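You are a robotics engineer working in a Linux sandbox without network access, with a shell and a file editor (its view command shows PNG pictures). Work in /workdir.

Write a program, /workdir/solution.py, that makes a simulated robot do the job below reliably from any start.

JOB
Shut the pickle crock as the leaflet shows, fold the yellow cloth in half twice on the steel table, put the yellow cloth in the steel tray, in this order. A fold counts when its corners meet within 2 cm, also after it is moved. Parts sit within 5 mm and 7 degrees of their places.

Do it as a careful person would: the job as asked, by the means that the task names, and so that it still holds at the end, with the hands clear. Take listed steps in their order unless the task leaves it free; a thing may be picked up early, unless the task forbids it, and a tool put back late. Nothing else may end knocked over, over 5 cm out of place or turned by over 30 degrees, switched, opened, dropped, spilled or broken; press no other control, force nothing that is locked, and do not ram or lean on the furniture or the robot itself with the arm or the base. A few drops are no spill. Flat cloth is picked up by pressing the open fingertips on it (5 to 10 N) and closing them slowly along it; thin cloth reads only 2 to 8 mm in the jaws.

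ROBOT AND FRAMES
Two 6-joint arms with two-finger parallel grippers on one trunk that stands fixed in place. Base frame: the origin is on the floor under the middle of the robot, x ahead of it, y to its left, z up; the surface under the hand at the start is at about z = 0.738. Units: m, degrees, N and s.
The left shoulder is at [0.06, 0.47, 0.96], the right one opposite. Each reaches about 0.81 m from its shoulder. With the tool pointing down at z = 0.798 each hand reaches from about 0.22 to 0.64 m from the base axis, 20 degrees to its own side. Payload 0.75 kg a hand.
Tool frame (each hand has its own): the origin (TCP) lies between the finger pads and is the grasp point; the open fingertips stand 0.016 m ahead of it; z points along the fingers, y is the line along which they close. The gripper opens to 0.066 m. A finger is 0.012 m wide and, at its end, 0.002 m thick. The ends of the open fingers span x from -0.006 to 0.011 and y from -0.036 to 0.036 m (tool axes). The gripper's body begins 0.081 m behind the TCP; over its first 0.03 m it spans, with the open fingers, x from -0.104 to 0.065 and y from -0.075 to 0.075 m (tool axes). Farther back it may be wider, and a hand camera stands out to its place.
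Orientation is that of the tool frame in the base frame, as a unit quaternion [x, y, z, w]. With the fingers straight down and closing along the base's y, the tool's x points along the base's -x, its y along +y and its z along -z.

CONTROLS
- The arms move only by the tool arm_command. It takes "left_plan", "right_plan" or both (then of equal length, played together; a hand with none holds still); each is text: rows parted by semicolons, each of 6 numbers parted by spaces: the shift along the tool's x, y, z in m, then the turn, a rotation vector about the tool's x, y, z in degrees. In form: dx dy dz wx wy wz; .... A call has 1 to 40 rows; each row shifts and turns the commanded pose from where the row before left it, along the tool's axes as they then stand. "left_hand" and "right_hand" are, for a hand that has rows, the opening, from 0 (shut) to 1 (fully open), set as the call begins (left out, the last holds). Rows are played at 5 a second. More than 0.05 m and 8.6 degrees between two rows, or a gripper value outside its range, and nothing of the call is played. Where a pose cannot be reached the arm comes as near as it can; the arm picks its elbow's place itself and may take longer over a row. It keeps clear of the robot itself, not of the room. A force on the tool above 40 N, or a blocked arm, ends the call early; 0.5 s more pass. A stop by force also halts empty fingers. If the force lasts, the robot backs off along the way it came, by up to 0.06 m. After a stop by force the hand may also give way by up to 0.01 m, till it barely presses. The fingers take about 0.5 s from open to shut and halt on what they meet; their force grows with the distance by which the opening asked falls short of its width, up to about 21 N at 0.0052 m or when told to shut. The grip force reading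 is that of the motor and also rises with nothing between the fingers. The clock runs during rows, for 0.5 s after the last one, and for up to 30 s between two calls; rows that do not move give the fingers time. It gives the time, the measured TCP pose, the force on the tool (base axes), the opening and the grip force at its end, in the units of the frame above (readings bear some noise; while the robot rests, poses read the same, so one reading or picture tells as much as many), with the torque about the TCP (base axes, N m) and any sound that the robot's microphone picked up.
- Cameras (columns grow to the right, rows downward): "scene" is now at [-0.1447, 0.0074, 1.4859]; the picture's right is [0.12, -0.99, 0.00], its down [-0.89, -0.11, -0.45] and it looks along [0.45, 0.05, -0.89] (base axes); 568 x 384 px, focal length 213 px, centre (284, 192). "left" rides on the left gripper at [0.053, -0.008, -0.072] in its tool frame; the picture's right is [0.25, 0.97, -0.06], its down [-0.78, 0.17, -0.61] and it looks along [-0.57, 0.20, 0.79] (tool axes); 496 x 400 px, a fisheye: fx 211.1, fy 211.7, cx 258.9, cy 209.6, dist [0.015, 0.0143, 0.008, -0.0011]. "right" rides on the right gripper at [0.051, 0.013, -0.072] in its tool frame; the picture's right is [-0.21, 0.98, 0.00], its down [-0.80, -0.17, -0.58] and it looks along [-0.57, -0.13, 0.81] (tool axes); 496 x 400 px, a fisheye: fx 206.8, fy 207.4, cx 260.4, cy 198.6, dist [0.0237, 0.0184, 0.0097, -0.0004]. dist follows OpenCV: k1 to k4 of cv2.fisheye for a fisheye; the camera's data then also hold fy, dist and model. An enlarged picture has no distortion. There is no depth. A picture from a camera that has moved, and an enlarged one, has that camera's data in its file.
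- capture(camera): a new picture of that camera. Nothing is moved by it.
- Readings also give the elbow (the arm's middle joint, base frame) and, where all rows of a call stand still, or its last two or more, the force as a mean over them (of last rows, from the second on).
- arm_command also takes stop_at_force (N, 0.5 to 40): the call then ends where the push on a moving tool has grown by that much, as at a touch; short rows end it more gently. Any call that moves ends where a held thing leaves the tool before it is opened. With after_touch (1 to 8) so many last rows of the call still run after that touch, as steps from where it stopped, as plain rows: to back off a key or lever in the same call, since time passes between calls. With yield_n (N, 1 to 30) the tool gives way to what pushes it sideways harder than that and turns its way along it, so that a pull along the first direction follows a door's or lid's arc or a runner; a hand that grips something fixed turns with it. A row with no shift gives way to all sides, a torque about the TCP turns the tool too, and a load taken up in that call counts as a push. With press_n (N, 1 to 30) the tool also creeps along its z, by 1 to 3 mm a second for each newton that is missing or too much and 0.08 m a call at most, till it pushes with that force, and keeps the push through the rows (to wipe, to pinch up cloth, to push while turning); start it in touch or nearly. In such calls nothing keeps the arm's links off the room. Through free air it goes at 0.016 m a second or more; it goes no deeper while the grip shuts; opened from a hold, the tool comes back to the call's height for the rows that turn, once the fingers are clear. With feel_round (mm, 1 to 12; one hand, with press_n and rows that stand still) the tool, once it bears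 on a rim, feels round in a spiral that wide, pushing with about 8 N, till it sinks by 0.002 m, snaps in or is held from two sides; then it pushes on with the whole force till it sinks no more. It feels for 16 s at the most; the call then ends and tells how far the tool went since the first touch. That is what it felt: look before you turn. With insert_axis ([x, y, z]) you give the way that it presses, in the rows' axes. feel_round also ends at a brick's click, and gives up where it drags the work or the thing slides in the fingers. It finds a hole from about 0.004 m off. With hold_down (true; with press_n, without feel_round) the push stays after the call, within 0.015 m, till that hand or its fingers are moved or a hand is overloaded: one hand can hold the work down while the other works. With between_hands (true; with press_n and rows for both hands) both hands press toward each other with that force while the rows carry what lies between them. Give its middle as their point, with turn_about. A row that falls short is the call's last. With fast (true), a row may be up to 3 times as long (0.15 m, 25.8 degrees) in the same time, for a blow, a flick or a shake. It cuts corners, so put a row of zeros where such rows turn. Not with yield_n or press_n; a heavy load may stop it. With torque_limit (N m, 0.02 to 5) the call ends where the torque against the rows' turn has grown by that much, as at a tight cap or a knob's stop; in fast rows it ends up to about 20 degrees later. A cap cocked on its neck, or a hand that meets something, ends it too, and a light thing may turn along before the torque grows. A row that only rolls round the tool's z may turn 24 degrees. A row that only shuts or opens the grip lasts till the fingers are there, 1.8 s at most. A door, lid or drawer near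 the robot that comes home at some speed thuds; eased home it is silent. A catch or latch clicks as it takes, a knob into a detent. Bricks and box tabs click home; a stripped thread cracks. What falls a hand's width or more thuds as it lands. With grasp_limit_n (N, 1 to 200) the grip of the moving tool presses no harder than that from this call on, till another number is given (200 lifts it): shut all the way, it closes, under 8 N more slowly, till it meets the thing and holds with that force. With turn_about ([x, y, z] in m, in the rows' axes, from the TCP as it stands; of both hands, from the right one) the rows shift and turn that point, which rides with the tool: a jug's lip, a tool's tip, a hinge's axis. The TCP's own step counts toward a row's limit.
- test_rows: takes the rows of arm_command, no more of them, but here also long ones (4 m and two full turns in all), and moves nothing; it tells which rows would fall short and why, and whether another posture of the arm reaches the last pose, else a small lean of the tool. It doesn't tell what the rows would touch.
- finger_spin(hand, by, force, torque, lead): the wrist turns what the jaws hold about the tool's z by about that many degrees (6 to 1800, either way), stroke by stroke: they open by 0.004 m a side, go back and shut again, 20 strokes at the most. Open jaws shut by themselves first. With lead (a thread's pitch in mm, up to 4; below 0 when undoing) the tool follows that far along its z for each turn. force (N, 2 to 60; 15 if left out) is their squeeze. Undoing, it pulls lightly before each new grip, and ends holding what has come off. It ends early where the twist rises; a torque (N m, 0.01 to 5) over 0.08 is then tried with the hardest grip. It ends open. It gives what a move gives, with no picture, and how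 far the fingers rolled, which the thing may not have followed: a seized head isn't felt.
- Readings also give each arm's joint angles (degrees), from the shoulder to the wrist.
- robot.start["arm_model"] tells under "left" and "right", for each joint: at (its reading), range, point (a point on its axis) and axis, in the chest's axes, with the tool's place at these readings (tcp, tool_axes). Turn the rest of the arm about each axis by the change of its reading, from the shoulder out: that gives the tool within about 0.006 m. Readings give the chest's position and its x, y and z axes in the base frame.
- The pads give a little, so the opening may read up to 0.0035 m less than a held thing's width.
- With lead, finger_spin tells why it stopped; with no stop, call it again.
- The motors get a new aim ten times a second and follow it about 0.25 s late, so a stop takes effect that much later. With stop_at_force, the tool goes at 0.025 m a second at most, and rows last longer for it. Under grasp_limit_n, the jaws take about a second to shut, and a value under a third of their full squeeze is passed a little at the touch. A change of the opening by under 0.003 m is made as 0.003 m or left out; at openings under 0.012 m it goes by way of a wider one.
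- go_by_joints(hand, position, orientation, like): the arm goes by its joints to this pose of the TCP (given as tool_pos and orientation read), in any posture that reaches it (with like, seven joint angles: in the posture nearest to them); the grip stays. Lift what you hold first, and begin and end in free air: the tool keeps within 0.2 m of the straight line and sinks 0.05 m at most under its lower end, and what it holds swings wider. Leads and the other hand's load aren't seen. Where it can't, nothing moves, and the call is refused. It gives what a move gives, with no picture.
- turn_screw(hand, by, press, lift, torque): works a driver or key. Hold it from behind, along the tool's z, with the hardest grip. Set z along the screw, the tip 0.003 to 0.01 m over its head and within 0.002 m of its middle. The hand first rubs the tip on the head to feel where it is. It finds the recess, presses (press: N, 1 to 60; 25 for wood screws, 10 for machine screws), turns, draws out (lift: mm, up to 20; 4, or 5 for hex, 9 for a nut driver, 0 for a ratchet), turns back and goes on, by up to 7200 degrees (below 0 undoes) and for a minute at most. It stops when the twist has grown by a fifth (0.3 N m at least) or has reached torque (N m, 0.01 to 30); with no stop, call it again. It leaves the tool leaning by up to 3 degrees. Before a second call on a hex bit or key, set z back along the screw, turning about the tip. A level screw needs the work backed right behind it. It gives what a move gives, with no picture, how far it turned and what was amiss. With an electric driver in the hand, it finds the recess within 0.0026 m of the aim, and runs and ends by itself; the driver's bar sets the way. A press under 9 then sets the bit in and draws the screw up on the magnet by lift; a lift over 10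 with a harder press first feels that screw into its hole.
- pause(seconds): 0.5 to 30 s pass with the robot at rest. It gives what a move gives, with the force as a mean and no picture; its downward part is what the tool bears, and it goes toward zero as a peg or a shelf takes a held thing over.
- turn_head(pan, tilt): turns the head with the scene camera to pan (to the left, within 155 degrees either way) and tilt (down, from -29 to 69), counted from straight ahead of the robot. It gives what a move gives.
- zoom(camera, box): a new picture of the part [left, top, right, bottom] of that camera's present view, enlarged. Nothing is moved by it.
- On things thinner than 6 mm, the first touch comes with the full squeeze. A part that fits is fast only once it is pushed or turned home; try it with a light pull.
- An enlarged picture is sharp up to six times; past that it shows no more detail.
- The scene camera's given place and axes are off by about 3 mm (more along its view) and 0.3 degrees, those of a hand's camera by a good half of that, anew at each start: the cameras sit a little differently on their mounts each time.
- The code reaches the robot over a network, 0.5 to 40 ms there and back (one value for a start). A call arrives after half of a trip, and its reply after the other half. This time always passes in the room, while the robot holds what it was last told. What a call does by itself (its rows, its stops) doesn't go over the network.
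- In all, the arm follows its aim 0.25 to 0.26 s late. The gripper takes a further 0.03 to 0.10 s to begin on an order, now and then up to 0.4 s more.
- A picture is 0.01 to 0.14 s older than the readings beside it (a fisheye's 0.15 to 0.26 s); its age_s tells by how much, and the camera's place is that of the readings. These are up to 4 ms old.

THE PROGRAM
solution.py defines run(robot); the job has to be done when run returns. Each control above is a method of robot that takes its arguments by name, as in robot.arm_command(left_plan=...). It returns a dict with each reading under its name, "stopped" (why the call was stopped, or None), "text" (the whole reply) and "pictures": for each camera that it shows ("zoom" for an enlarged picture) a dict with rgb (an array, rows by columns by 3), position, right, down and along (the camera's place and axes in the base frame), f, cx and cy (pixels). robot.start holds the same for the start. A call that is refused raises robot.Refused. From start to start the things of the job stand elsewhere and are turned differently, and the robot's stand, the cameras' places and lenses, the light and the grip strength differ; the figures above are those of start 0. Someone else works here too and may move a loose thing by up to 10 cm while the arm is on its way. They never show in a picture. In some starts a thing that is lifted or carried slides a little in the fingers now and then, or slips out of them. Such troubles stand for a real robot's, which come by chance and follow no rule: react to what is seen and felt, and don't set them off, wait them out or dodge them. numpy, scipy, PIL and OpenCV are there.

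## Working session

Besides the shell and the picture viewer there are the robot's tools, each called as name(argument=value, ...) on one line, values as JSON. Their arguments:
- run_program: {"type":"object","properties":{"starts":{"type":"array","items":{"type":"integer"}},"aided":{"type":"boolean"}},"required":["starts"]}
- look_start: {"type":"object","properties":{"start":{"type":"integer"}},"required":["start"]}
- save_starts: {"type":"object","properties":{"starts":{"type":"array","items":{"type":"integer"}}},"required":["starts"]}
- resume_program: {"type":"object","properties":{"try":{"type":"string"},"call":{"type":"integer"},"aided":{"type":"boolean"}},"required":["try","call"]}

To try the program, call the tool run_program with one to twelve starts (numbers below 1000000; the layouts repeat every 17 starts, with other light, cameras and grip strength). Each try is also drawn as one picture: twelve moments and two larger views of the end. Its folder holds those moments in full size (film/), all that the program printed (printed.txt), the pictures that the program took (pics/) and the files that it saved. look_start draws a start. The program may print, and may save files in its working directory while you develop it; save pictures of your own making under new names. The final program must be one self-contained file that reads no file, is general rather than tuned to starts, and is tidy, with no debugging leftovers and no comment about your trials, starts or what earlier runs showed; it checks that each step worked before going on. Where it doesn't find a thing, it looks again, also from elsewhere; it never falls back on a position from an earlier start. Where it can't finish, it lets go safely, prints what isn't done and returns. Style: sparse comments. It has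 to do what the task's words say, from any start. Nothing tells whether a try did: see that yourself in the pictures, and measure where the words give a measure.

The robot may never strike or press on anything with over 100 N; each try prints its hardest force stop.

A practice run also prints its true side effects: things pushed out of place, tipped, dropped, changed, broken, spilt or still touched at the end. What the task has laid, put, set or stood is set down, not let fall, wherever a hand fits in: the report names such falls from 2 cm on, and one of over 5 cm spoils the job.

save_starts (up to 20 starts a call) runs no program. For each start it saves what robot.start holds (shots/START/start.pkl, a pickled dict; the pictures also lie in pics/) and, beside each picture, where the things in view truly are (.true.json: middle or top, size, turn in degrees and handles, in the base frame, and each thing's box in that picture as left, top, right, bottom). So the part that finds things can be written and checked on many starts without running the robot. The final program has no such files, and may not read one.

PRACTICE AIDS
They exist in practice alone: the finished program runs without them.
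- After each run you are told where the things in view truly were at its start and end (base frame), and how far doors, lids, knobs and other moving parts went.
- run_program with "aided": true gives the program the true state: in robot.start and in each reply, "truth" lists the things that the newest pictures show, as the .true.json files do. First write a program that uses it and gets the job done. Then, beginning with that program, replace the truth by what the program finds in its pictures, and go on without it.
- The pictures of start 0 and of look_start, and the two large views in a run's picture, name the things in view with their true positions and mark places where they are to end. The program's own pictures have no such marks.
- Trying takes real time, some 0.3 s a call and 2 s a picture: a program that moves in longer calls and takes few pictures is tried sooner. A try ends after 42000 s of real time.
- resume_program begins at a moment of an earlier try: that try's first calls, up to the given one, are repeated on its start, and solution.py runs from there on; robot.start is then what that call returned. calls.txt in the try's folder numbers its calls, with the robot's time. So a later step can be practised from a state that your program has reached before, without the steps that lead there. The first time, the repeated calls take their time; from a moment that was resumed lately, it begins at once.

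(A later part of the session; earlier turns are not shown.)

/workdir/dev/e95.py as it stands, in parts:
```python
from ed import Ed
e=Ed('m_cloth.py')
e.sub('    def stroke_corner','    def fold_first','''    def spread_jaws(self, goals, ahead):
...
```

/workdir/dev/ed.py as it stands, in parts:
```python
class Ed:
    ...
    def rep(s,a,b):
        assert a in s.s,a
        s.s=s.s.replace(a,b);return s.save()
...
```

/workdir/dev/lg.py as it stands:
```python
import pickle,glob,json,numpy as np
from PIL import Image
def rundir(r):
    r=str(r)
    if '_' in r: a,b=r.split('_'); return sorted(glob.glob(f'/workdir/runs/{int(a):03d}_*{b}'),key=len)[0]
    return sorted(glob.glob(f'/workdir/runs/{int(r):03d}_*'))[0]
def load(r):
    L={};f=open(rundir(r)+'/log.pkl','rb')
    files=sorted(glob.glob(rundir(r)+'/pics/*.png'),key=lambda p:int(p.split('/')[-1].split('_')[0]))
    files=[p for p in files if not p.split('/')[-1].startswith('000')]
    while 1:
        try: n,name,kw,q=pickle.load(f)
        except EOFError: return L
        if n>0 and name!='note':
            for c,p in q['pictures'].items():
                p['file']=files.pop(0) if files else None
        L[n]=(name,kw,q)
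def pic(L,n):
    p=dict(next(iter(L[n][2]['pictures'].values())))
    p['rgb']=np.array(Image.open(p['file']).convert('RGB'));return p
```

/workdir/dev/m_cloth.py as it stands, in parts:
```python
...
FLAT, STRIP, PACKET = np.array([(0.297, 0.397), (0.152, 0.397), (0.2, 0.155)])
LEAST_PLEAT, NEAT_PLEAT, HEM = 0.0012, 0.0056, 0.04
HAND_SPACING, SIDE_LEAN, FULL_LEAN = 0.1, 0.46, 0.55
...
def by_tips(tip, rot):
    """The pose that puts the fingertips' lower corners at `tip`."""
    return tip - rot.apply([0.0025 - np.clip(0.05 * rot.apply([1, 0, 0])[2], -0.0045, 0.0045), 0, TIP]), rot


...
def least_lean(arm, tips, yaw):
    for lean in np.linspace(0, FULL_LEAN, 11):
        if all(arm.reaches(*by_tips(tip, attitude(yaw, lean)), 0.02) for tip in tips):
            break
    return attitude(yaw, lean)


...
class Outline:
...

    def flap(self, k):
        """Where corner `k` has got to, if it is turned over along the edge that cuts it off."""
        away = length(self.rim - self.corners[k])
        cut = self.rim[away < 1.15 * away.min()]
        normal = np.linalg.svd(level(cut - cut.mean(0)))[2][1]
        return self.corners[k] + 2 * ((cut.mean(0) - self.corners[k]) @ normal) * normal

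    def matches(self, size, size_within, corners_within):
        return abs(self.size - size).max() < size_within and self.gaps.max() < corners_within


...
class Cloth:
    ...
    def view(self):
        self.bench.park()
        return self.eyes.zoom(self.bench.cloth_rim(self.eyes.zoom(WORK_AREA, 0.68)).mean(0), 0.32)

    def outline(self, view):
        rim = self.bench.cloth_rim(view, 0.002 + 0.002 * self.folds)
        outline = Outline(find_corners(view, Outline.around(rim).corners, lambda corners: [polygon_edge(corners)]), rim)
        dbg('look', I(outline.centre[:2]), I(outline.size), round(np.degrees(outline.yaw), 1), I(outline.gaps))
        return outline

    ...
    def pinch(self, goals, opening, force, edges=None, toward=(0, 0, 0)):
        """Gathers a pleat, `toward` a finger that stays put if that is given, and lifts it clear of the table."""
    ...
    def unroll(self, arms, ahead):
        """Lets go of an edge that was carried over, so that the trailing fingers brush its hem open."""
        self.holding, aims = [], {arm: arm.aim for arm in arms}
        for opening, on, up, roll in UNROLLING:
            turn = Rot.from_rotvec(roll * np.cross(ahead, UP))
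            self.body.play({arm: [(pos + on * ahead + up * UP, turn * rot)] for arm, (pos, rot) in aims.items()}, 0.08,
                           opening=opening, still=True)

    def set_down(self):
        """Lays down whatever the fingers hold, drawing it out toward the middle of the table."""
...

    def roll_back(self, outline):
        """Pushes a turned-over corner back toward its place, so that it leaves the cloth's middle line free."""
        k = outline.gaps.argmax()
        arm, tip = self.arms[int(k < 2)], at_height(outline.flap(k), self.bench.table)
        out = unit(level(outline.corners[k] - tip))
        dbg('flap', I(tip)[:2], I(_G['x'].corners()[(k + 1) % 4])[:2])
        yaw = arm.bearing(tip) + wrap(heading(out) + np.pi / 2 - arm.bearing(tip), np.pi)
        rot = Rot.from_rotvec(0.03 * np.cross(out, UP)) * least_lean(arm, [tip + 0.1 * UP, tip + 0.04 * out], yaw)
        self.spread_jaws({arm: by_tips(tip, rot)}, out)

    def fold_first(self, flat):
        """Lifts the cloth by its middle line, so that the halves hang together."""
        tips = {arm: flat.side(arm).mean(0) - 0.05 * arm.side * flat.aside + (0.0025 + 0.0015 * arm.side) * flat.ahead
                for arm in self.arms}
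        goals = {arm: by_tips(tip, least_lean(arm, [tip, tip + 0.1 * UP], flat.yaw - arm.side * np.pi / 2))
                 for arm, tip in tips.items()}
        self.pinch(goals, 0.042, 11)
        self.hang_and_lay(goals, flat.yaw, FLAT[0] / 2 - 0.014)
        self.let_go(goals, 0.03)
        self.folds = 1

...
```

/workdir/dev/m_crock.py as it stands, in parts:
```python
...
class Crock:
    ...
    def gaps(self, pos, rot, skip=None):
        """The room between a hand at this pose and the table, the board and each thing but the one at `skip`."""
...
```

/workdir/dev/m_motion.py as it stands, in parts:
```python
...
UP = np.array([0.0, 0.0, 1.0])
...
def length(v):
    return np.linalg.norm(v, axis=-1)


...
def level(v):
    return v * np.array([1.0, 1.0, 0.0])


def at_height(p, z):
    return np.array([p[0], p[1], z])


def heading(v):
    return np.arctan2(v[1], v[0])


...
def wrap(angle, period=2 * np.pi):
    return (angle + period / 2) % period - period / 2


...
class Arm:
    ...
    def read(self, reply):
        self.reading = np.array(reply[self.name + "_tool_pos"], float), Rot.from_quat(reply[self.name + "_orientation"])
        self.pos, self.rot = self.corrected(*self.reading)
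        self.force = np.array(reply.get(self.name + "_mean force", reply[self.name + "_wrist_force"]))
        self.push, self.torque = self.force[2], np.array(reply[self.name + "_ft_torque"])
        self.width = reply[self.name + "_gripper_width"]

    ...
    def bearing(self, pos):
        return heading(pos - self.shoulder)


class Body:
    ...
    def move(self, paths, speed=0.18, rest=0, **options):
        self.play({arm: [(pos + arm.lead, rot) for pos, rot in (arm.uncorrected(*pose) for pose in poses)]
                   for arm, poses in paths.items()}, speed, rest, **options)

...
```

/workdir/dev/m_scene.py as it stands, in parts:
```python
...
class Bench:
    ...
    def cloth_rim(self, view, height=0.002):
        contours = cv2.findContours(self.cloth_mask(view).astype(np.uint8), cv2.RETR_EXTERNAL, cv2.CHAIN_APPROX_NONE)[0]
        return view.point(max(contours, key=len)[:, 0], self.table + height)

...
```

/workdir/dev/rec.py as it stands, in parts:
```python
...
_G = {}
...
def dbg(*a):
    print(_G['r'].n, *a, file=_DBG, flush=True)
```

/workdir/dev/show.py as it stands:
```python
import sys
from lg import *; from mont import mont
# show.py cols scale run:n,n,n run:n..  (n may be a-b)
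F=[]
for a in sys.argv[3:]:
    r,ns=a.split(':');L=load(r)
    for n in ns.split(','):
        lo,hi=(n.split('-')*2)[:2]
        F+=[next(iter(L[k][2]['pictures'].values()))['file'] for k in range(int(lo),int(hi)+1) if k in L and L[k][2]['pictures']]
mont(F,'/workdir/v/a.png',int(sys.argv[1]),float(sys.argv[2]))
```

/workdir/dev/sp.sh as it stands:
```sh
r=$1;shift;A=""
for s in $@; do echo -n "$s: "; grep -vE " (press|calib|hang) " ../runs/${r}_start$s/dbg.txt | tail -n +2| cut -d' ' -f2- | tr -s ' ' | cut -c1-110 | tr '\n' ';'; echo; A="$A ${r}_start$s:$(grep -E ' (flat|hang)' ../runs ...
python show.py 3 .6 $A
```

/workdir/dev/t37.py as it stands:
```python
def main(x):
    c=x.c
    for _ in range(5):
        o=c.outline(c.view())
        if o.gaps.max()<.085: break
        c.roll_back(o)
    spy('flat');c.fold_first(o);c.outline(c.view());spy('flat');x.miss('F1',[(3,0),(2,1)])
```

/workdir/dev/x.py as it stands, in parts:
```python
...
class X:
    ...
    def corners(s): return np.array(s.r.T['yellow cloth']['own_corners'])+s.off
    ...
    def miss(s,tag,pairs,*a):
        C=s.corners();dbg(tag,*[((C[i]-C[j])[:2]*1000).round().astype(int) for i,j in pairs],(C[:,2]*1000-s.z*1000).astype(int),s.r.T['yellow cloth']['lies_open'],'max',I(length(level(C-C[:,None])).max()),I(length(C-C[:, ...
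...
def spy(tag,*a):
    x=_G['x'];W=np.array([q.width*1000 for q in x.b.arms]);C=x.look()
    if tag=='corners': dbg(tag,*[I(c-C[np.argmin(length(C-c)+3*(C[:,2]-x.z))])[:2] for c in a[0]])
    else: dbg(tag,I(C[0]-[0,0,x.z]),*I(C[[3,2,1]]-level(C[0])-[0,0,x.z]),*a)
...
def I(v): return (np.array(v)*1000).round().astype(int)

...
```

View /workdir/v/a.png

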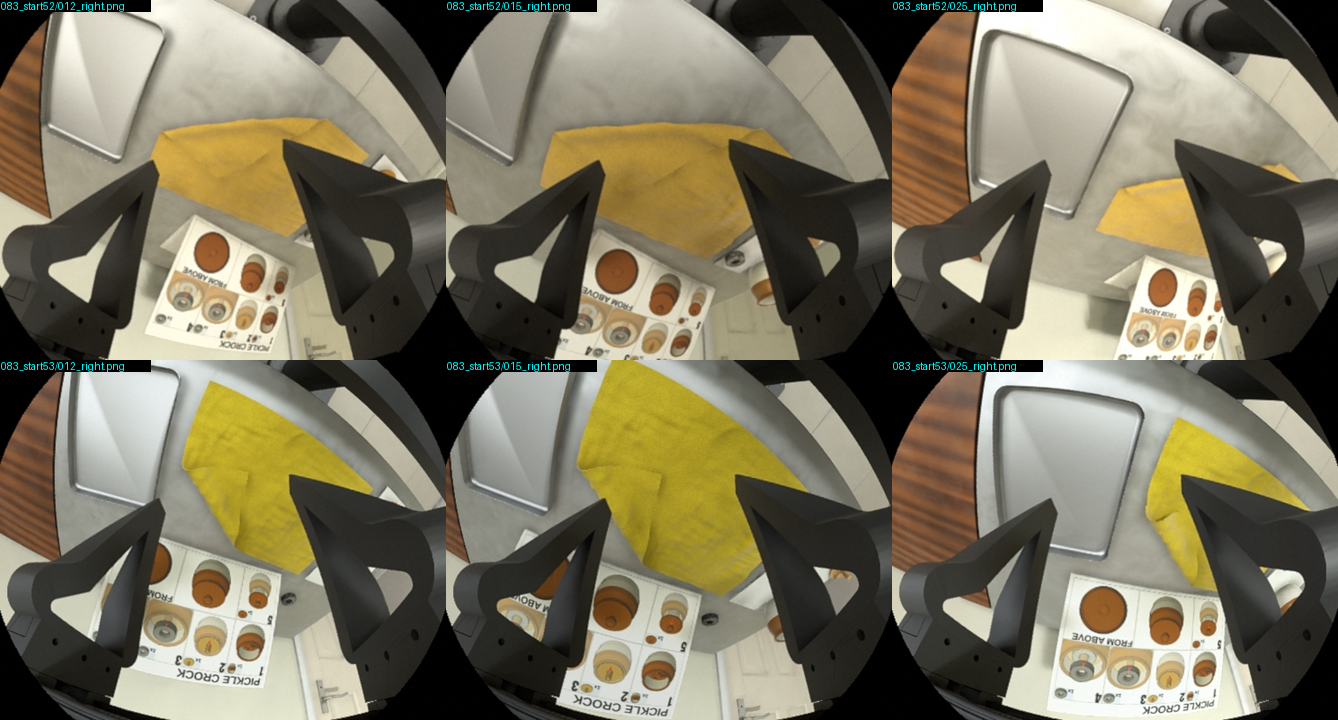

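```bash
cd /workdir/dev; cat ed.py; python - <<'E'
from ed import Ed
e=Ed('m_cloth.py')
s=open('m_cloth.py').read()
a=s.index('    def flap(self, k):');b=s.index('    def matches(')
s=s[:a]+s[b:]
a=s.index('    def roll_back(');b=s.index('    def fold_first(')
s=s[:a]+'''    def turn_back(self, view, corner, inset=0.04, opening=0.03, force=8):
        """Takes a turned-over corner by a pleat too small for the layer under it, and carries it back to its place."""
        rim = level(self.bench.cloth_rim(view, FOLD_RADIUS) - corner)
        fold = rim[length(rim) < 1.15 * length(rim).min()]
        out = np.linalg.svd(fold - fold.mean(0))[2][1]
        out *= -np.sign(fold.mean(0) @ out)
        span = -2 * fold.mean(0) @ out - FOLD_RADIUS - 2 * inset
        tip = at_height(corner - (span + inset) * out, self.bench.table)
        dbg('flap', I(tip - inset * out)[:2], I(min(_G['x'].corners(), key=lambda c: length(c - tip)))[:2])
        arm = self.arms[int(out[1] < 0)]
        yaw = arm.bearing(tip) + wrap(heading(out) + np.pi / 2 - arm.bearing(tip) + 0.3 * arm.side, np.pi) - 0.3 * arm.side
        rot = least_lean(arm, [tip + 0.1 * UP, corner + 0.05 * UP], yaw)
        self.pinch({arm: by_tips(tip, rot)}, opening, force)
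        spy('hang')
        self.body.move({arm: [by_tips(tip + share * span * out + up * UP, Rot.from_rotvec(0.1 * share * np.cross(out, UP)) * rot)
                              for share, up in ((0.3, 0.05), (0.75, 0.045), (1, 0.018))]}, 0.08, 2)
        spy('hang')
        self.unroll([arm], out)

'''+s[b:]
s=s.replace("LEAST_PLEAT, NEAT_PLEAT, HEM = 0.0012, 0.0056, 0.04","LEAST_PLEAT, NEAT_PLEAT, HEM, FOLD_RADIUS = 0.0012, 0.0056, 0.04, 0.017")
open('m_cloth.py','w').write(s)
open('t37.py','w').write('''def main(x):
    c=x.c
    v=c.view();o=c.outline(v)
    try: c.turn_back(v,o.corners[o.gaps.argmax()],*[(.04,.03,8),(.04,.034,6),(.055,.034,8),(.032,.03,6),(.045,.03,10)][x.var])
    except Setback as e: dbg('SETBACK',e);c.set_down()
    o=c.outline(c.view());spy('flat')
    if o.gaps.max()<.08: c.fold_first(o);c.outline(c.view());spy('flat');x.miss('F1',[(3,0),(2,1)])
''')
E
sed -i 's/python show.py 3 .6/python show.py ${N:-4} .55/' sp.sh
./mk t37.py
```

```text
class Ed:
    def __init__(s,f): s.f=f;s.s=open(f).read()
    def rep(s,a,b):
        assert a in s.s,a
        s.s=s.s.replace(a,b);return s.save()
    def sub(s,a,b,new):
        i=s.s.index(a);j=s.s.index(b,i) if b else len(s.s);s.s=s.s[:i]+new+s.s[j:];return s.save()
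    def save(s): open(s.f,'w').write(s.s);return s
```

run_program(starts=[1,2,18,19,35,36,52,53], aided=true)

```text
start 1: the program ran to its end; ended at 129 s after 92 calls; force stops 0; side effects: none; picture: runs/085_start1/film.png
truly, at the start (base frame, m): wooden disc middle [0.422, 0.33, 0.776], turned -90.0 degrees; stone ring middle [0.445, 0.195, 0.764], turned -114.0 degrees; stone ring middle [0.554, 0.188, 0.764], turned -104.0 degrees; crock lid middle [0.342, 0.228, 0.776], turned -90.0 degrees; yellow cloth middle [0.468, -0.052, 0.749], its own corners [[0.306, 0.135, 0.748], [0.509, -0.113, 0.749], [0.602, -0.261, 0.748], [0.603, 0.138, 0.749]], 84% lying open; steel table top [0.6, -0.061, 0.747], turned -90.0 degrees; cloth tray top [0.442, -0.417, 0.751], turned -91.0 degrees; crock work board middle [0.446, 0.274, 0.751], turned -90.0 degrees; pickle crock middle [0.549, 0.316, 0.805], turned -90.0 degrees; steel tray middle [0.442, -0.417, 0.758], turned -91.0 degrees
truly, at the end (base frame, m): wooden disc middle [0.422, 0.33, 0.776], turned -90.0 degrees; stone ring middle [0.445, 0.195, 0.764], turned -114.0 degrees; stone ring middle [0.554, 0.188, 0.764], turned -104.0 degrees; crock lid middle [0.342, 0.228, 0.776], turned -90.0 degrees; yellow cloth middle [0.403, -0.1, 0.75], its own corners [[0.335, 0.098, 0.75], [0.338, -0.288, 0.761], [0.337, -0.3, 0.748], [0.339, 0.099, 0.748]], 50% lying open; steel table top [0.6, -0.061, 0.747], turned -90.0 degrees; cloth tray top [0.442, -0.417, 0.751], turned -91.0 degrees; steel tray middle [0.442, -0.417, 0.758], turned -91.0 degrees; pickle crock middle [0.549, 0.316, 0.805], turned -90.0 degrees; crock work board middle [0.446, 0.274, 0.751], turned -90.0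 degrees

start 2: the program ran to its end; ended at 75 s after 55 calls; force stops 0; side effects: none; picture: runs/085_start2/film.png
truly, at the start (base frame, m): wooden disc middle [0.351, 0.365, 0.764], turned -114.0 degrees; stone ring middle [0.422, 0.167, 0.752], turned -15.0 degrees; stone ring middle [0.685, 0.168, 0.744], turned 126.0 degrees; crock lid middle [0.323, 0.223, 0.764], turned -92.0 degrees; yellow cloth middle [0.417, -0.063, 0.739], its own corners [[0.287, 0.134, 0.737], [0.271, -0.264, 0.74], [0.393, -0.135, 0.738], [0.582, 0.124, 0.737]], 87% lying open; steel table top [0.57, -0.075, 0.736], turned -92.0 degrees; cloth tray top [0.421, -0.4, 0.74], turned -85.0 degrees; pickle crock middle [0.533, 0.304, 0.793], turned -92.0 degrees; crock work board middle [0.429, 0.266, 0.74], turned -92.0 degrees
truly, at the end (base frame, m): wooden disc middle [0.351, 0.365, 0.764], turned -114.0 degrees; stone ring middle [0.422, 0.167, 0.752], turned -15.0 degrees; stone ring middle [0.685, 0.168, 0.744], turned 126.0 degrees; crock lid middle [0.323, 0.223, 0.764], turned -92.0 degrees; yellow cloth middle [0.42, -0.064, 0.739], its own corners [[0.287, 0.129, 0.737], [0.28, -0.268, 0.741], [0.399, -0.145, 0.738], [0.582, 0.123, 0.737]], 86% lying open; steel table top [0.57, -0.075, 0.736], turned -92.0 degrees; cloth tray top [0.421, -0.4, 0.74], turned -85.0 degrees; steel tray middle [0.421, -0.4, 0.747], turned -85.0 degrees; pickle crock middle [0.533, 0.304, 0.793], turned -92.0 degrees; crock work board middle [0.429, 0.266, 0.74], turned -92.0 degrees

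start 18: the program ran to its end; ended at 123 s after 88 calls; force stops 0; side effects: none; picture: runs/085_start18/film.png
truly, at the start (base frame, m): wooden disc middle [0.422, 0.33, 0.776], turned -90.0 degrees; stone ring middle [0.445, 0.195, 0.764], turned -114.0 degrees; stone ring middle [0.554, 0.188, 0.764], turned -104.0 degrees; crock lid middle [0.342, 0.228, 0.776], turned -90.0 degrees; yellow cloth middle [0.468, -0.052, 0.749], its own corners [[0.306, 0.135, 0.748], [0.509, -0.113, 0.749], [0.602, -0.261, 0.748], [0.603, 0.138, 0.749]], 84% lying open; steel table top [0.6, -0.061, 0.747], turned -90.0 degrees; cloth tray top [0.442, -0.417, 0.751], turned -91.0 degrees; crock work board middle [0.446, 0.274, 0.751], turned -90.0 degrees; pickle crock middle [0.549, 0.316, 0.805], turned -90.0 degrees; steel tray middle [0.442, -0.417, 0.758], turned -91.0 degrees
truly, at the end (base frame, m): wooden disc middle [0.422, 0.33, 0.776], turned -90.0 degrees; stone ring middle [0.445, 0.195, 0.764], turned -114.0 degrees; stone ring middle [0.554, 0.188, 0.764], turned -104.0 degrees; crock lid middle [0.342, 0.228, 0.776], turned -90.0 degrees; yellow cloth middle [0.406, -0.097, 0.751], its own corners [[0.342, 0.102, 0.749], [0.345, -0.283, 0.762], [0.335, -0.295, 0.748], [0.346, 0.104, 0.748]], 50% lying open; steel table top [0.6, -0.061, 0.747], turned -90.0 degrees; cloth tray top [0.442, -0.417, 0.751], turned -91.0 degrees; steel tray middle [0.442, -0.417, 0.758], turned -91.0 degrees; pickle crock middle [0.549, 0.316, 0.805], turned -90.0 degrees; crock work board middle [0.446, 0.274, 0.751], turned -90.0 degrees

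start 19: the program ran to its end; ended at 59 s after 47 calls; force stops 0; side effects: none; picture: runs/085_start19/film.png
truly, at the start (base frame, m): wooden disc middle [0.351, 0.365, 0.764], turned -114.0 degrees; stone ring middle [0.422, 0.167, 0.752], turned -15.0 degrees; stone ring middle [0.685, 0.167, 0.744], turned 126.0 degrees; crock lid middle [0.323, 0.223, 0.764], turned -92.0 degrees; yellow cloth middle [0.417, -0.063, 0.739], its own corners [[0.287, 0.134, 0.737], [0.271, -0.264, 0.74], [0.393, -0.135, 0.738], [0.582, 0.124, 0.737]], 87% lying open; steel table top [0.57, -0.075, 0.736], turned -92.0 degrees; cloth tray top [0.421, -0.4, 0.74], turned -85.0 degrees; crock work board middle [0.429, 0.266, 0.74], turned -92.0 degrees; pickle crock middle [0.533, 0.303, 0.793], turned -92.0 degrees
truly, at the end (base frame, m): wooden disc middle [0.351, 0.365, 0.764], turned -114.0 degrees; stone ring middle [0.422, 0.167, 0.752], turned -15.0 degrees; stone ring middle [0.685, 0.167, 0.744], turned 126.0 degrees; crock lid middle [0.323, 0.223, 0.764], turned -92.0 degrees; yellow cloth middle [0.425, -0.066, 0.739], its own corners [[0.287, 0.125, 0.737], [0.289, -0.272, 0.742], [0.408, -0.141, 0.738], [0.582, 0.126, 0.737]], 85% lying open; steel table top [0.57, -0.075, 0.736], turned -92.0 degrees; cloth tray top [0.421, -0.4, 0.74], turned -85.0 degrees; steel tray middle [0.421, -0.4, 0.747], turned -85.0 degrees; pickle crock middle [0.533, 0.303, 0.793], turned -92.0 degrees; crock work board middle [0.429, 0.266, 0.74], turned -92.0 degrees

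start 35: the program ran to its end; ended at 149 s after 103 calls; force stops 0; side effects: none; picture: runs/085_start35/film.png
truly, at the start (base frame, m): wooden disc middle [0.422, 0.33, 0.776], turned -90.0 degrees; stone ring middle [0.445, 0.195, 0.764], turned -114.0 degrees; stone ring middle [0.554, 0.188, 0.764], turned -104.0 degrees; crock lid middle [0.342, 0.228, 0.776], turned -90.0 degrees; yellow cloth middle [0.468, -0.052, 0.749], its own corners [[0.306, 0.135, 0.748], [0.509, -0.113, 0.749], [0.602, -0.261, 0.748], [0.603, 0.138, 0.749]], 84% lying open; steel table top [0.6, -0.061, 0.747], turned -90.0 degrees; cloth tray top [0.442, -0.417, 0.751], turned -91.0 degrees; crock work board middle [0.446, 0.275, 0.751], turned -90.0 degrees; pickle crock middle [0.549, 0.316, 0.805], turned -90.0 degrees
truly, at the end (base frame, m): wooden disc middle [0.422, 0.33, 0.776], turned -90.0 degrees; stone ring middle [0.445, 0.195, 0.764], turned -114.0 degrees; stone ring middle [0.554, 0.188, 0.764], turned -104.0 degrees; crock lid middle [0.342, 0.228, 0.776], turned -90.0 degrees; yellow cloth middle [0.398, -0.097, 0.751], its own corners [[0.331, 0.102, 0.749], [0.337, -0.284, 0.762], [0.326, -0.294, 0.748], [0.34, 0.103, 0.748]], 50% lying open; steel table top [0.6, -0.061, 0.747], turned -90.0 degrees; cloth tray top [0.442, -0.417, 0.751], turned -91.0 degrees; steel tray middle [0.442, -0.417, 0.758], turned -91.0 degrees; pickle crock middle [0.549, 0.316, 0.805], turned -90.0 degrees; crock work board middle [0.446, 0.275, 0.751], turned -90.0 degrees

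start 36: the program ran to its end; ended at 59 s after 47 calls; force stops 0; side effects: none; picture: runs/085_start36/film.png
truly, at the start (base frame, m): wooden disc middle [0.351, 0.365, 0.764], turned -114.0 degrees; stone ring middle [0.422, 0.167, 0.752], turned -15.0 degrees; stone ring middle [0.685, 0.168, 0.744], turned 126.0 degrees; crock lid middle [0.323, 0.223, 0.764], turned -92.0 degrees; yellow cloth middle [0.417, -0.063, 0.739], its own corners [[0.287, 0.134, 0.737], [0.271, -0.264, 0.74], [0.393, -0.135, 0.738], [0.582, 0.124, 0.737]], 87% lying open; steel table top [0.57, -0.075, 0.736], turned -92.0 degrees; cloth tray top [0.421, -0.4, 0.74], turned -85.0 degrees; pickle crock middle [0.533, 0.304, 0.793], turned -92.0 degrees; crock work board middle [0.429, 0.266, 0.74], turned -92.0 degrees; steel tray middle [0.421, -0.4, 0.747], turned -85.0 degrees; pickle crock leaflet middle [0.706, -0.128, 0.869], turned -88.0 degrees
truly, at the end (base frame, m): wooden disc middle [0.351, 0.365, 0.764], turned -114.0 degrees; stone ring middle [0.422, 0.167, 0.752], turned -15.0 degrees; stone ring middle [0.685, 0.168, 0.744], turned 126.0 degrees; crock lid middle [0.323, 0.223, 0.764], turned -92.0 degrees; yellow cloth middle [0.42, -0.064, 0.738], its own corners [[0.287, 0.128, 0.737], [0.284, -0.269, 0.74], [0.385, -0.15, 0.738], [0.583, 0.122, 0.737]], 84% lying open; steel table top [0.57, -0.075, 0.736], turned -92.0 degrees; cloth tray top [0.421, -0.4, 0.74], turned -85.0 degrees; steel tray middle [0.421, -0.4, 0.747], turned -85.0 degrees; pickle crock middle [0.533, 0.304, 0.793], turned -92.0 degrees; crock work board middle [0.429, 0.266, 0.74], turned -92.0 degrees

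start 52: the program ran to its end; ended at 141 s after 98 calls; force stops 0; side effects: none; picture: runs/085_start52/film.png
truly, at the start (base frame, m): wooden disc middle [0.422, 0.33, 0.776], turned -90.0 degrees; stone ring middle [0.445, 0.195, 0.764], turned -114.0 degrees; stone ring middle [0.554, 0.188, 0.764], turned -104.0 degrees; crock lid middle [0.342, 0.228, 0.776], turned -90.0 degrees; yellow cloth middle [0.468, -0.052, 0.749], its own corners [[0.306, 0.135, 0.748], [0.509, -0.113, 0.749], [0.602, -0.261, 0.748], [0.603, 0.138, 0.749]], 84% lying open; steel table top [0.6, -0.061, 0.747], turned -90.0 degrees; cloth tray top [0.442, -0.417, 0.751], turned -91.0 degrees; crock work board middle [0.446, 0.274, 0.751], turned -90.0 degrees; pickle crock middle [0.549, 0.316, 0.805], turned -90.0 degrees; steel tray middle [0.442, -0.417, 0.758], turned -91.0 degrees
truly, at the end (base frame, m): wooden disc middle [0.422, 0.33, 0.776], turned -90.0 degrees; stone ring middle [0.445, 0.195, 0.764], turned -114.0 degrees; stone ring middle [0.554, 0.188, 0.764], turned -104.0 degrees; crock lid middle [0.342, 0.228, 0.776], turned -90.0 degrees; yellow cloth middle [0.402, -0.099, 0.751], its own corners [[0.33, 0.098, 0.749], [0.342, -0.288, 0.762], [0.335, -0.298, 0.748], [0.34, 0.101, 0.748]], 50% lying open; steel table top [0.6, -0.061, 0.747], turned -90.0 degrees; cloth tray top [0.442, -0.417, 0.751], turned -91.0 degrees; steel tray middle [0.442, -0.417, 0.758], turned -91.0 degrees; pickle crock middle [0.549, 0.316, 0.805], turned -90.0 degrees; crock work board middle [0.446, 0.274, 0.751], turned -90.0 degrees

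start 53: the program ran to its end; ended at 116 s after 87 calls; force stops 0; side effects: none; picture: runs/085_start53/film.png
truly, at the start (base frame, m): wooden disc middle [0.351, 0.365, 0.764], turned -114.0 degrees; stone ring middle [0.422, 0.167, 0.752], turned -15.0 degrees; stone ring middle [0.685, 0.168, 0.744], turned 126.0 degrees; crock lid middle [0.323, 0.223, 0.764], turned -92.0 degrees; yellow cloth middle [0.417, -0.063, 0.739], its own corners [[0.287, 0.134, 0.737], [0.271, -0.264, 0.74], [0.393, -0.135, 0.738], [0.582, 0.124, 0.737]], 87% lying open; steel table top [0.57, -0.075, 0.736], turned -92.0 degrees; cloth tray top [0.421, -0.4, 0.74], turned -85.0 degrees; crock work board middle [0.429, 0.266, 0.74], turned -92.0 degrees; pickle crock middle [0.533, 0.304, 0.793], turned -92.0 degrees; steel tray middle [0.421, -0.4, 0.747], turned -85.0 degrees; pickle crock leaflet middle [0.706, -0.128, 0.869], turned -88.0 degrees
truly, at the end (base frame, m): wooden disc middle [0.351, 0.365, 0.764], turned -114.0 degrees; stone ring middle [0.422, 0.167, 0.752], turned -15.0 degrees; stone ring middle [0.685, 0.168, 0.744], turned 126.0 degrees; crock lid middle [0.323, 0.223, 0.764], turned -92.0 degrees; yellow cloth middle [0.396, -0.068, 0.737], its own corners [[0.334, 0.129, 0.738], [0.318, -0.265, 0.741], [0.33, -0.256, 0.737], [0.341, 0.132, 0.737]], 51% lying open; steel table top [0.57, -0.075, 0.736], turned -92.0 degrees; cloth tray top [0.421, -0.4, 0.74], turned -85.0 degrees; steel tray middle [0.421, -0.4, 0.747], turned -85.0 degrees; pickle crock middle [0.533, 0.304, 0.793], turned -92.0 degrees; crock work board middle [0.429, 0.266, 0.74], turned -92.0 degrees
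```

```bash
cd /workdir/dev; sh sp.sh 085 1 2 18 19 35 36 52 53
```

```text
1: flap [ 513 -116] [ 510 -122];pinch [2.] [10];look [ 426 -109] [298 399] -5.4 [69 4 1 1];flat [296 102 1] [291 -26 2] [ 256 -421 1] [ 64 -327 2];pinch [2. 1.8] [ 5 17];look [ 408 -110] [155 396] -1.4 [13 4 1 3];flat [336 89 3] [4 1 1] [ 2 -398 1] [ 3 -386 14];F1 [4 1] [ -1 -12] [ 3 14 1 1] 0.5 max 399 399;
2: flap [ 400 -131] [ 389 -137];pinch [0.] [11];SETBACK the fingers have missed the cloth;look [431 -71] [298 393] 0.2 [ 6 106 2 6];flat [283 127 1] [295 -6 1] [ 112 -274 2] [ -7 -397 5];
18: flap [ 511 -106] [ 508 -112];pinch [2.1] [7];look [426 -98] [296 397] -5.1 [69 4 1 1];flat [293 111 1] [293 -25 1] [ 259 -420 1] [ 58 -334 17];STOP stopped in row 1 (right hand): the held thing left the tool; the commanded pose is now the measured one;pinch [1.9 2.1] [ 5 12];look [412 -96] [155 394] -2.2 [9 3 1 4];flat [341 103 2] [4 2 1] [ -7 -397 1] [ 3 -385 15];F1 [4 2] [-10 -12] [ 2 15 1 1] 0.5 max 399 399;
19: flap [ 407 -128] [ 397 -136];pinch [0.] [17];SETBACK the fingers have missed the cloth;look [441 -70] [298 390] 1.2 [ 5 107 0 5];flat [291 124 1] [295 1 1] [ 121 -266 2] [ 2 -397 6];
35: flap [509 -98] [ 508 -107];pinch [1.8] [9];look [426 -91] [296 395] -4.6 [78 4 1 2];flat [294 116 1] [292 -24 1] [ 260 -418 1] [ 74 -308 6];pinch [1.9 1.8] [ 8 12];look [401 -89] [155 392] -1.7 [5 4 1 6];flat [330 108 2] [9 1 1] [ -5 -396 1] [ 6 -386 15];F1 [9 1] [-11 -10] [ 2 15 1 1] 0.5 max 397 397;
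36: flap [ 394 -128] [ 382 -132];pinch [0.] [10];SETBACK the fingers have missed the cloth;look [420 -66] [289 390] -0.5 [ 7 100 1 3];flat [276 131 1] [296 -6 1] [ 98 -278 2] [ -3 -397 4];
52: flap [ 508 -102] [ 506 -108];pinch [1.9] [13];look [425 -94] [296 397] -4.1 [16 4 1 5];flat [291 115 1] [293 -23 1] [ 262 -418 1] [ -19 -386 13];pinch [2.2 1.9] [ 4 10];look [404 -94] [156 395] -0.6 [10 3 0 4];flat [327 103 2] [10 3 1] [ 5 -396 1] [ 12 -386 15];F1 [10 3] [ -7 -10] [ 2 15 1 1] 0.5 max 399 399;
53: flap [ 404 -128] [ 392 -134];pinch [1.6] [14];look [432 -69] [291 395] -0.9 [ 2 23 2 2];flat [285 127 1] [296 -2 1] [ 253 -377 24] [ -8 -391 3];pinch [1.8 2.1] [ 5 14];look [396 -67] [145 392] -2.0 [2 0 0 8];flat [333 130 2] [7 3 1] [ -4 -385 1] [ -16 -394 5];F1 [7 3] [12 9] [2 5 1 1] 0.51 max 398 398;
```

View /workdir/v/a.png

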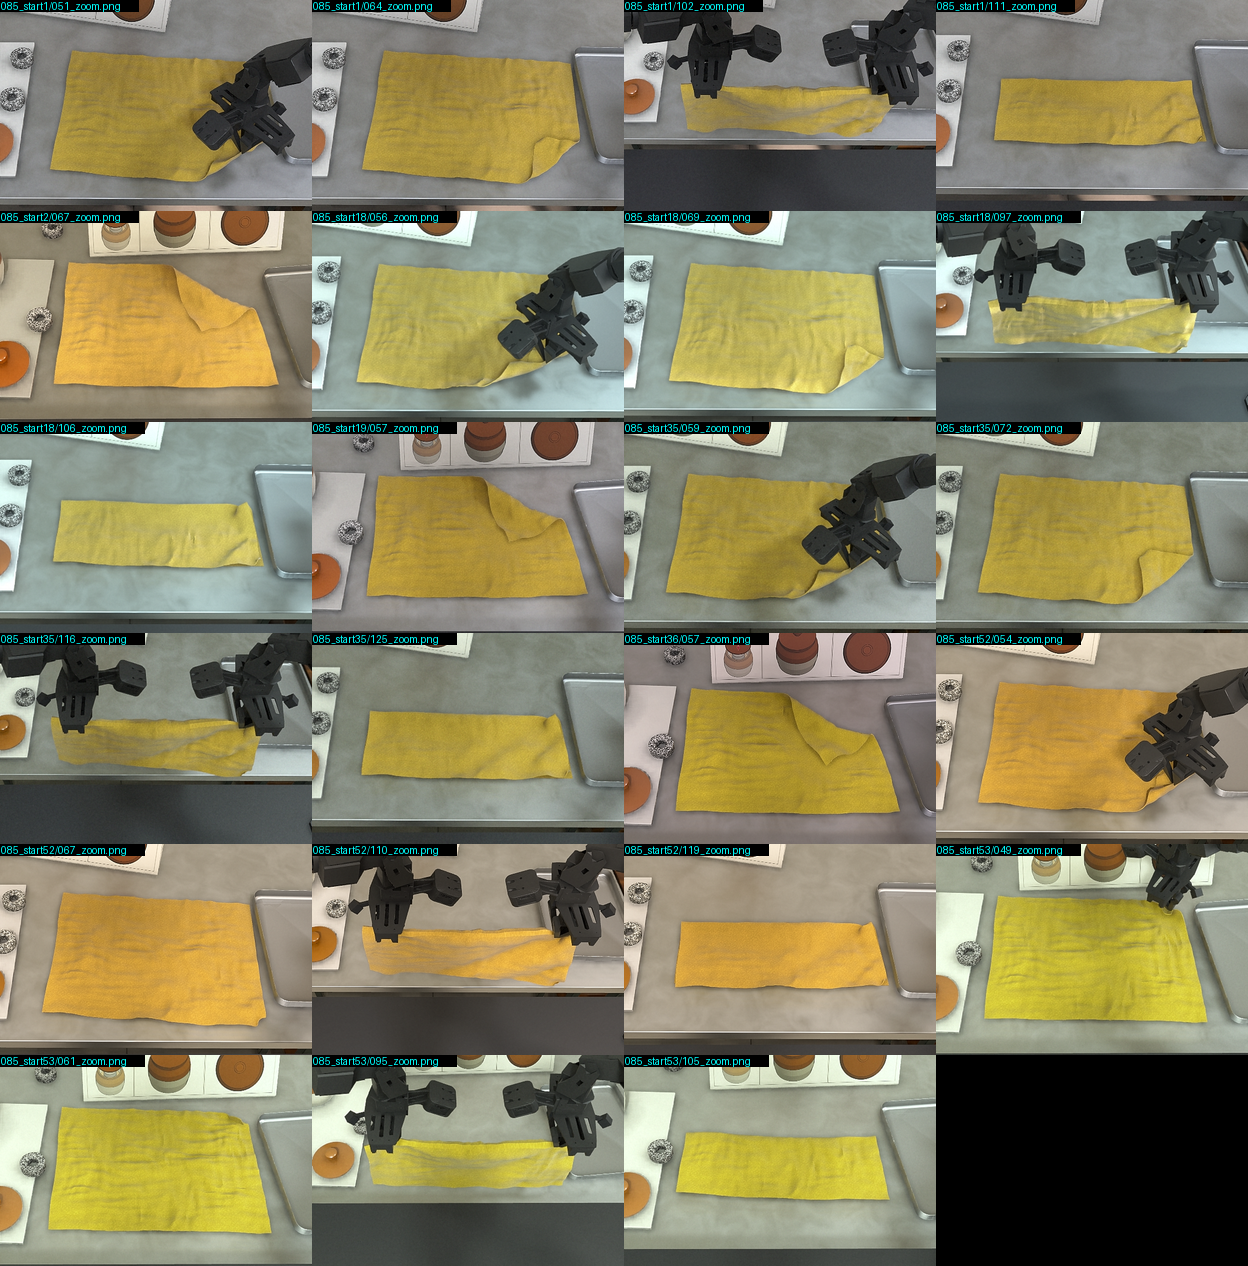

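```bash
cd /workdir/dev; grep -h press ../runs/085_start{2,19,36,53}/dbg.txt | tr '\n' ';'; python - <<'E'
from ed import Ed
Ed('m_cloth.py').rep('''        span = -2 * fold.mean(0) @ out - FOLD_RADIUS - 2 * inset
        tip = at_height(corner - (span + inset) * out, self.bench.table)
''','''        tip = at_height(corner + (2 * fold.mean(0) @ out + FOLD_RADIUS + inset) * out, self.bench.table)
        span = (corner - tip) @ out - inset - opening / 2
''')
Ed('t37.py').rep("[(.04,.03,8),(.04,.034,6),(.055,.034,8),(.032,.03,6),(.045,.03,10)]","[(.03,.042,8),(.028,.038,11),(.02,.042,8),(.03,.05,8),(.026,.042,11)]")
E
./mk t37.py
```

```text
40 press 12 z1 r0;32 press 4 z4 r-0;32 press 4 z-1 r-0;30 press 2 z1 r0;67 press 12 z-2 r1 z-2 r-1;
```

run_program(starts=[2,19,36,53,70,52,69], aided=true)

```text
start 2: the program ran to its end; ended at 134 s after 98 calls; force stops 0; side effects: none; picture: runs/086_start2/film.png
truly, at the start (base frame, m): wooden disc middle [0.351, 0.365, 0.764], turned -114.0 degrees; stone ring middle [0.422, 0.167, 0.752], turned -15.0 degrees; stone ring middle [0.685, 0.168, 0.744], turned 126.0 degrees; crock lid middle [0.323, 0.223, 0.764], turned -92.0 degrees; yellow cloth middle [0.417, -0.063, 0.739], its own corners [[0.287, 0.134, 0.737], [0.271, -0.264, 0.74], [0.393, -0.135, 0.738], [0.582, 0.124, 0.737]], 87% lying open; steel table top [0.57, -0.075, 0.736], turned -92.0 degrees; cloth tray top [0.421, -0.4, 0.74], turned -85.0 degrees; pickle crock middle [0.533, 0.304, 0.793], turned -92.0 degrees; crock work board middle [0.429, 0.266, 0.74], turned -92.0 degrees
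truly, at the end (base frame, m): wooden disc middle [0.351, 0.365, 0.764], turned -114.0 degrees; stone ring middle [0.422, 0.167, 0.752], turned -15.0 degrees; stone ring middle [0.685, 0.168, 0.744], turned 126.0 degrees; crock lid middle [0.323, 0.223, 0.764], turned -92.0 degrees; yellow cloth middle [0.397, -0.067, 0.739], its own corners [[0.34, 0.133, 0.738], [0.314, -0.262, 0.743], [0.329, -0.254, 0.737], [0.348, 0.137, 0.737]], 51% lying open; steel table top [0.57, -0.075, 0.736], turned -92.0 degrees; cloth tray top [0.421, -0.4, 0.74], turned -85.0 degrees; steel tray middle [0.421, -0.4, 0.747], turned -85.0 degrees; pickle crock middle [0.533, 0.304, 0.793], turned -92.0 degrees; crock work board middle [0.429, 0.266, 0.74], turned -92.0 degrees

start 19: the program ran to its end; ended at 124 s after 93 calls; force stops 0; side effects: none; picture: runs/086_start19/film.png
truly, at the start (base frame, m): wooden disc middle [0.351, 0.365, 0.764], turned -114.0 degrees; stone ring middle [0.422, 0.167, 0.752], turned -15.0 degrees; stone ring middle [0.685, 0.167, 0.744], turned 126.0 degrees; crock lid middle [0.323, 0.223, 0.764], turned -92.0 degrees; yellow cloth middle [0.417, -0.063, 0.739], its own corners [[0.287, 0.134, 0.737], [0.271, -0.264, 0.74], [0.393, -0.135, 0.738], [0.582, 0.124, 0.737]], 87% lying open; steel table top [0.57, -0.075, 0.736], turned -92.0 degrees; cloth tray top [0.421, -0.4, 0.74], turned -85.0 degrees; crock work board middle [0.429, 0.266, 0.74], turned -92.0 degrees; pickle crock middle [0.533, 0.303, 0.793], turned -92.0 degrees
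truly, at the end (base frame, m): wooden disc middle [0.351, 0.365, 0.764], turned -114.0 degrees; stone ring middle [0.422, 0.167, 0.752], turned -15.0 degrees; stone ring middle [0.685, 0.167, 0.744], turned 126.0 degrees; crock lid middle [0.323, 0.223, 0.764], turned -92.0 degrees; yellow cloth middle [0.392, -0.066, 0.74], its own corners [[0.328, 0.131, 0.738], [0.312, -0.263, 0.737], [0.332, -0.249, 0.737], [0.342, 0.137, 0.737]], 51% lying open; steel table top [0.57, -0.075, 0.736], turned -92.0 degrees; cloth tray top [0.421, -0.4, 0.74], turned -85.0 degrees; steel tray middle [0.421, -0.4, 0.747], turned -85.0 degrees; pickle crock middle [0.533, 0.303, 0.793], turned -92.0 degrees; crock work board middle [0.429, 0.266, 0.74], turned -92.0 degrees

start 36: the program ran to its end; ended at 63 s after 49 calls; force stops 0; side effects: none; picture: runs/086_start36/film.png
truly, at the start (base frame, m): wooden disc middle [0.351, 0.365, 0.764], turned -114.0 degrees; stone ring middle [0.422, 0.167, 0.752], turned -15.0 degrees; stone ring middle [0.685, 0.168, 0.744], turned 126.0 degrees; crock lid middle [0.323, 0.223, 0.764], turned -92.0 degrees; yellow cloth middle [0.417, -0.063, 0.739], its own corners [[0.287, 0.134, 0.737], [0.271, -0.264, 0.74], [0.393, -0.135, 0.738], [0.582, 0.124, 0.737]], 87% lying open; steel table top [0.57, -0.075, 0.736], turned -92.0 degrees; cloth tray top [0.421, -0.4, 0.74], turned -85.0 degrees; pickle crock middle [0.533, 0.304, 0.793], turned -92.0 degrees; crock work board middle [0.429, 0.266, 0.74], turned -92.0 degrees; steel tray middle [0.421, -0.4, 0.747], turned -85.0 degrees; pickle crock leaflet middle [0.706, -0.128, 0.869], turned -88.0 degrees
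truly, at the end (base frame, m): wooden disc middle [0.351, 0.365, 0.764], turned -114.0 degrees; stone ring middle [0.422, 0.167, 0.752], turned -15.0 degrees; stone ring middle [0.685, 0.168, 0.744], turned 126.0 degrees; crock lid middle [0.323, 0.223, 0.764], turned -92.0 degrees; yellow cloth middle [0.419, -0.064, 0.738], its own corners [[0.286, 0.124, 0.737], [0.276, -0.258, 0.741], [0.402, -0.139, 0.738], [0.581, 0.12, 0.737]], 82% lying open; steel table top [0.57, -0.075, 0.736], turned -92.0 degrees; cloth tray top [0.421, -0.4, 0.74], turned -85.0 degrees; steel tray middle [0.421, -0.4, 0.747], turned -85.0 degrees; pickle crock middle [0.533, 0.304, 0.793], turned -92.0 degrees; crock work board middle [0.429, 0.266, 0.74], turned -92.0 degrees

start 53: the program ran to its end; ended at 127 s after 92 calls; force stops 0; side effects: none; picture: runs/086_start53/film.png
truly, at the start (base frame, m): wooden disc middle [0.351, 0.365, 0.764], turned -114.0 degrees; stone ring middle [0.422, 0.167, 0.752], turned -15.0 degrees; stone ring middle [0.685, 0.168, 0.744], turned 126.0 degrees; crock lid middle [0.323, 0.223, 0.764], turned -92.0 degrees; yellow cloth middle [0.417, -0.063, 0.739], its own corners [[0.287, 0.134, 0.737], [0.271, -0.264, 0.74], [0.393, -0.135, 0.738], [0.582, 0.124, 0.737]], 87% lying open; steel table top [0.57, -0.075, 0.736], turned -92.0 degrees; cloth tray top [0.421, -0.4, 0.74], turned -85.0 degrees; crock work board middle [0.429, 0.266, 0.74], turned -92.0 degrees; pickle crock middle [0.533, 0.304, 0.793], turned -92.0 degrees; steel tray middle [0.421, -0.4, 0.747], turned -85.0 degrees; pickle crock leaflet middle [0.706, -0.128, 0.869], turned -88.0 degrees
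truly, at the end (base frame, m): wooden disc middle [0.351, 0.365, 0.764], turned -114.0 degrees; stone ring middle [0.422, 0.167, 0.752], turned -15.0 degrees; stone ring middle [0.685, 0.168, 0.744], turned 126.0 degrees; crock lid middle [0.323, 0.223, 0.764], turned -92.0 degrees; yellow cloth middle [0.414, -0.143, 0.743], its own corners [[0.343, 0.039, 0.738], [0.353, -0.241, 0.737], [0.47, -0.239, 0.76], [0.346, 0.034, 0.737]], 37% lying open; steel table top [0.57, -0.075, 0.736], turned -92.0 degrees; cloth tray top [0.421, -0.4, 0.74], turned -85.0 degrees; steel tray middle [0.421, -0.4, 0.747], turned -85.0 degrees; pickle crock middle [0.533, 0.304, 0.793], turned -92.0 degrees; crock work board middle [0.429, 0.266, 0.74], turned -92.0 degrees

start 70: the program ran to its end; ended at 131 s after 96 calls; force stops 0; side effects: none; picture: runs/086_start70/film.png
truly, at the start (base frame, m): wooden disc middle [0.351, 0.365, 0.764], turned -114.0 degrees; stone ring middle [0.422, 0.167, 0.752], turned -15.0 degrees; stone ring middle [0.685, 0.168, 0.744], turned 126.0 degrees; crock lid middle [0.323, 0.223, 0.764], turned -92.0 degrees; yellow cloth middle [0.417, -0.063, 0.739], its own corners [[0.287, 0.134, 0.737], [0.271, -0.264, 0.74], [0.393, -0.135, 0.738], [0.582, 0.124, 0.737]], 87% lying open; steel table top [0.57, -0.075, 0.736], turned -92.0 degrees; cloth tray top [0.421, -0.4, 0.74], turned -85.0 degrees; crock work board middle [0.429, 0.266, 0.74], turned -92.0 degrees; pickle crock middle [0.533, 0.304, 0.793], turned -92.0 degrees
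truly, at the end (base frame, m): wooden disc middle [0.351, 0.365, 0.764], turned -114.0 degrees; stone ring middle [0.422, 0.167, 0.752], turned -15.0 degrees; stone ring middle [0.685, 0.168, 0.744], turned 126.0 degrees; crock lid middle [0.323, 0.223, 0.764], turned -92.0 degrees; yellow cloth middle [0.396, -0.062, 0.739], its own corners [[0.338, 0.136, 0.737], [0.313, -0.254, 0.737], [0.331, -0.241, 0.737], [0.365, 0.088, 0.737]], 49% lying open; steel table top [0.57, -0.075, 0.736], turned -92.0 degrees; cloth tray top [0.421, -0.4, 0.74], turned -85.0 degrees; steel tray middle [0.421, -0.4, 0.747], turned -85.0 degrees; pickle crock middle [0.533, 0.304, 0.793], turned -92.0 degrees; crock work board middle [0.429, 0.266, 0.74], turned -92.0 degrees

start 52: the program ran to its end; ended at 84 s after 67 calls; force stops 0; side effects: none; picture: runs/086_start52/film.png
truly, at the start (base frame, m): wooden disc middle [0.422, 0.33, 0.776], turned -90.0 degrees; stone ring middle [0.445, 0.195, 0.764], turned -114.0 degrees; stone ring middle [0.554, 0.188, 0.764], turned -104.0 degrees; crock lid middle [0.342, 0.228, 0.776], turned -90.0 degrees; yellow cloth middle [0.468, -0.052, 0.749], its own corners [[0.306, 0.135, 0.748], [0.509, -0.113, 0.749], [0.602, -0.261, 0.748], [0.603, 0.138, 0.749]], 84% lying open; steel table top [0.6, -0.061, 0.747], turned -90.0 degrees; cloth tray top [0.442, -0.417, 0.751], turned -91.0 degrees; crock work board middle [0.446, 0.274, 0.751], turned -90.0 degrees; pickle crock middle [0.549, 0.316, 0.805], turned -90.0 degrees; steel tray middle [0.442, -0.417, 0.758], turned -91.0 degrees
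truly, at the end (base frame, m): wooden disc middle [0.422, 0.33, 0.776], turned -90.0 degrees; stone ring middle [0.445, 0.195, 0.764], turned -114.0 degrees; stone ring middle [0.554, 0.188, 0.764], turned -104.0 degrees; crock lid middle [0.342, 0.228, 0.776], turned -90.0 degrees; yellow cloth middle [0.358, -0.153, 0.756], its own corners [[0.278, 0.072, 0.748], [0.358, -0.227, 0.752], [0.488, -0.279, 0.748], [0.544, -0.06, 0.748]], 68% lying open; steel table top [0.6, -0.061, 0.747], turned -90.0 degrees; cloth tray top [0.442, -0.417, 0.751], turned -91.0 degrees; steel tray middle [0.442, -0.417, 0.758], turned -91.0 degrees; pickle crock middle [0.549, 0.316, 0.805], turned -90.0 degrees; crock work board middle [0.446, 0.274, 0.751], turned -90.0 degrees

start 69: the program ran to its end; ended at 81 s after 65 calls; force stops 0; side effects: none; picture: runs/086_start69/film.png
truly, at the start (base frame, m): wooden disc middle [0.422, 0.33, 0.776], turned -90.0 degrees; stone ring middle [0.445, 0.195, 0.764], turned -114.0 degrees; stone ring middle [0.554, 0.188, 0.764], turned -104.0 degrees; crock lid middle [0.342, 0.228, 0.776], turned -90.0 degrees; yellow cloth middle [0.468, -0.052, 0.749], its own corners [[0.306, 0.135, 0.748], [0.509, -0.113, 0.749], [0.602, -0.261, 0.748], [0.603, 0.138, 0.749]], 84% lying open; steel table top [0.6, -0.061, 0.747], turned -90.0 degrees; cloth tray top [0.442, -0.417, 0.751], turned -91.0 degrees; crock work board middle [0.446, 0.274, 0.751], turned -90.0 degrees; pickle crock middle [0.549, 0.316, 0.805], turned -90.0 degrees
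truly, at the end (base frame, m): wooden disc middle [0.422, 0.33, 0.776], turned -90.0 degrees; stone ring middle [0.445, 0.195, 0.764], turned -114.0 degrees; stone ring middle [0.554, 0.188, 0.764], turned -104.0 degrees; crock lid middle [0.342, 0.228, 0.776], turned -90.0 degrees; yellow cloth middle [0.371, -0.152, 0.755], its own corners [[0.292, 0.077, 0.748], [0.349, -0.237, 0.76], [0.491, -0.263, 0.755], [0.553, -0.058, 0.749]], 63% lying open; steel table top [0.6, -0.061, 0.747], turned -90.0 degrees; cloth tray top [0.442, -0.417, 0.751], turned -91.0 degrees; steel tray middle [0.442, -0.417, 0.758], turned -91.0 degrees; pickle crock middle [0.549, 0.316, 0.805], turned -90.0 degrees; crock work board middle [0.446, 0.274, 0.751], turned -90.0 degrees
```

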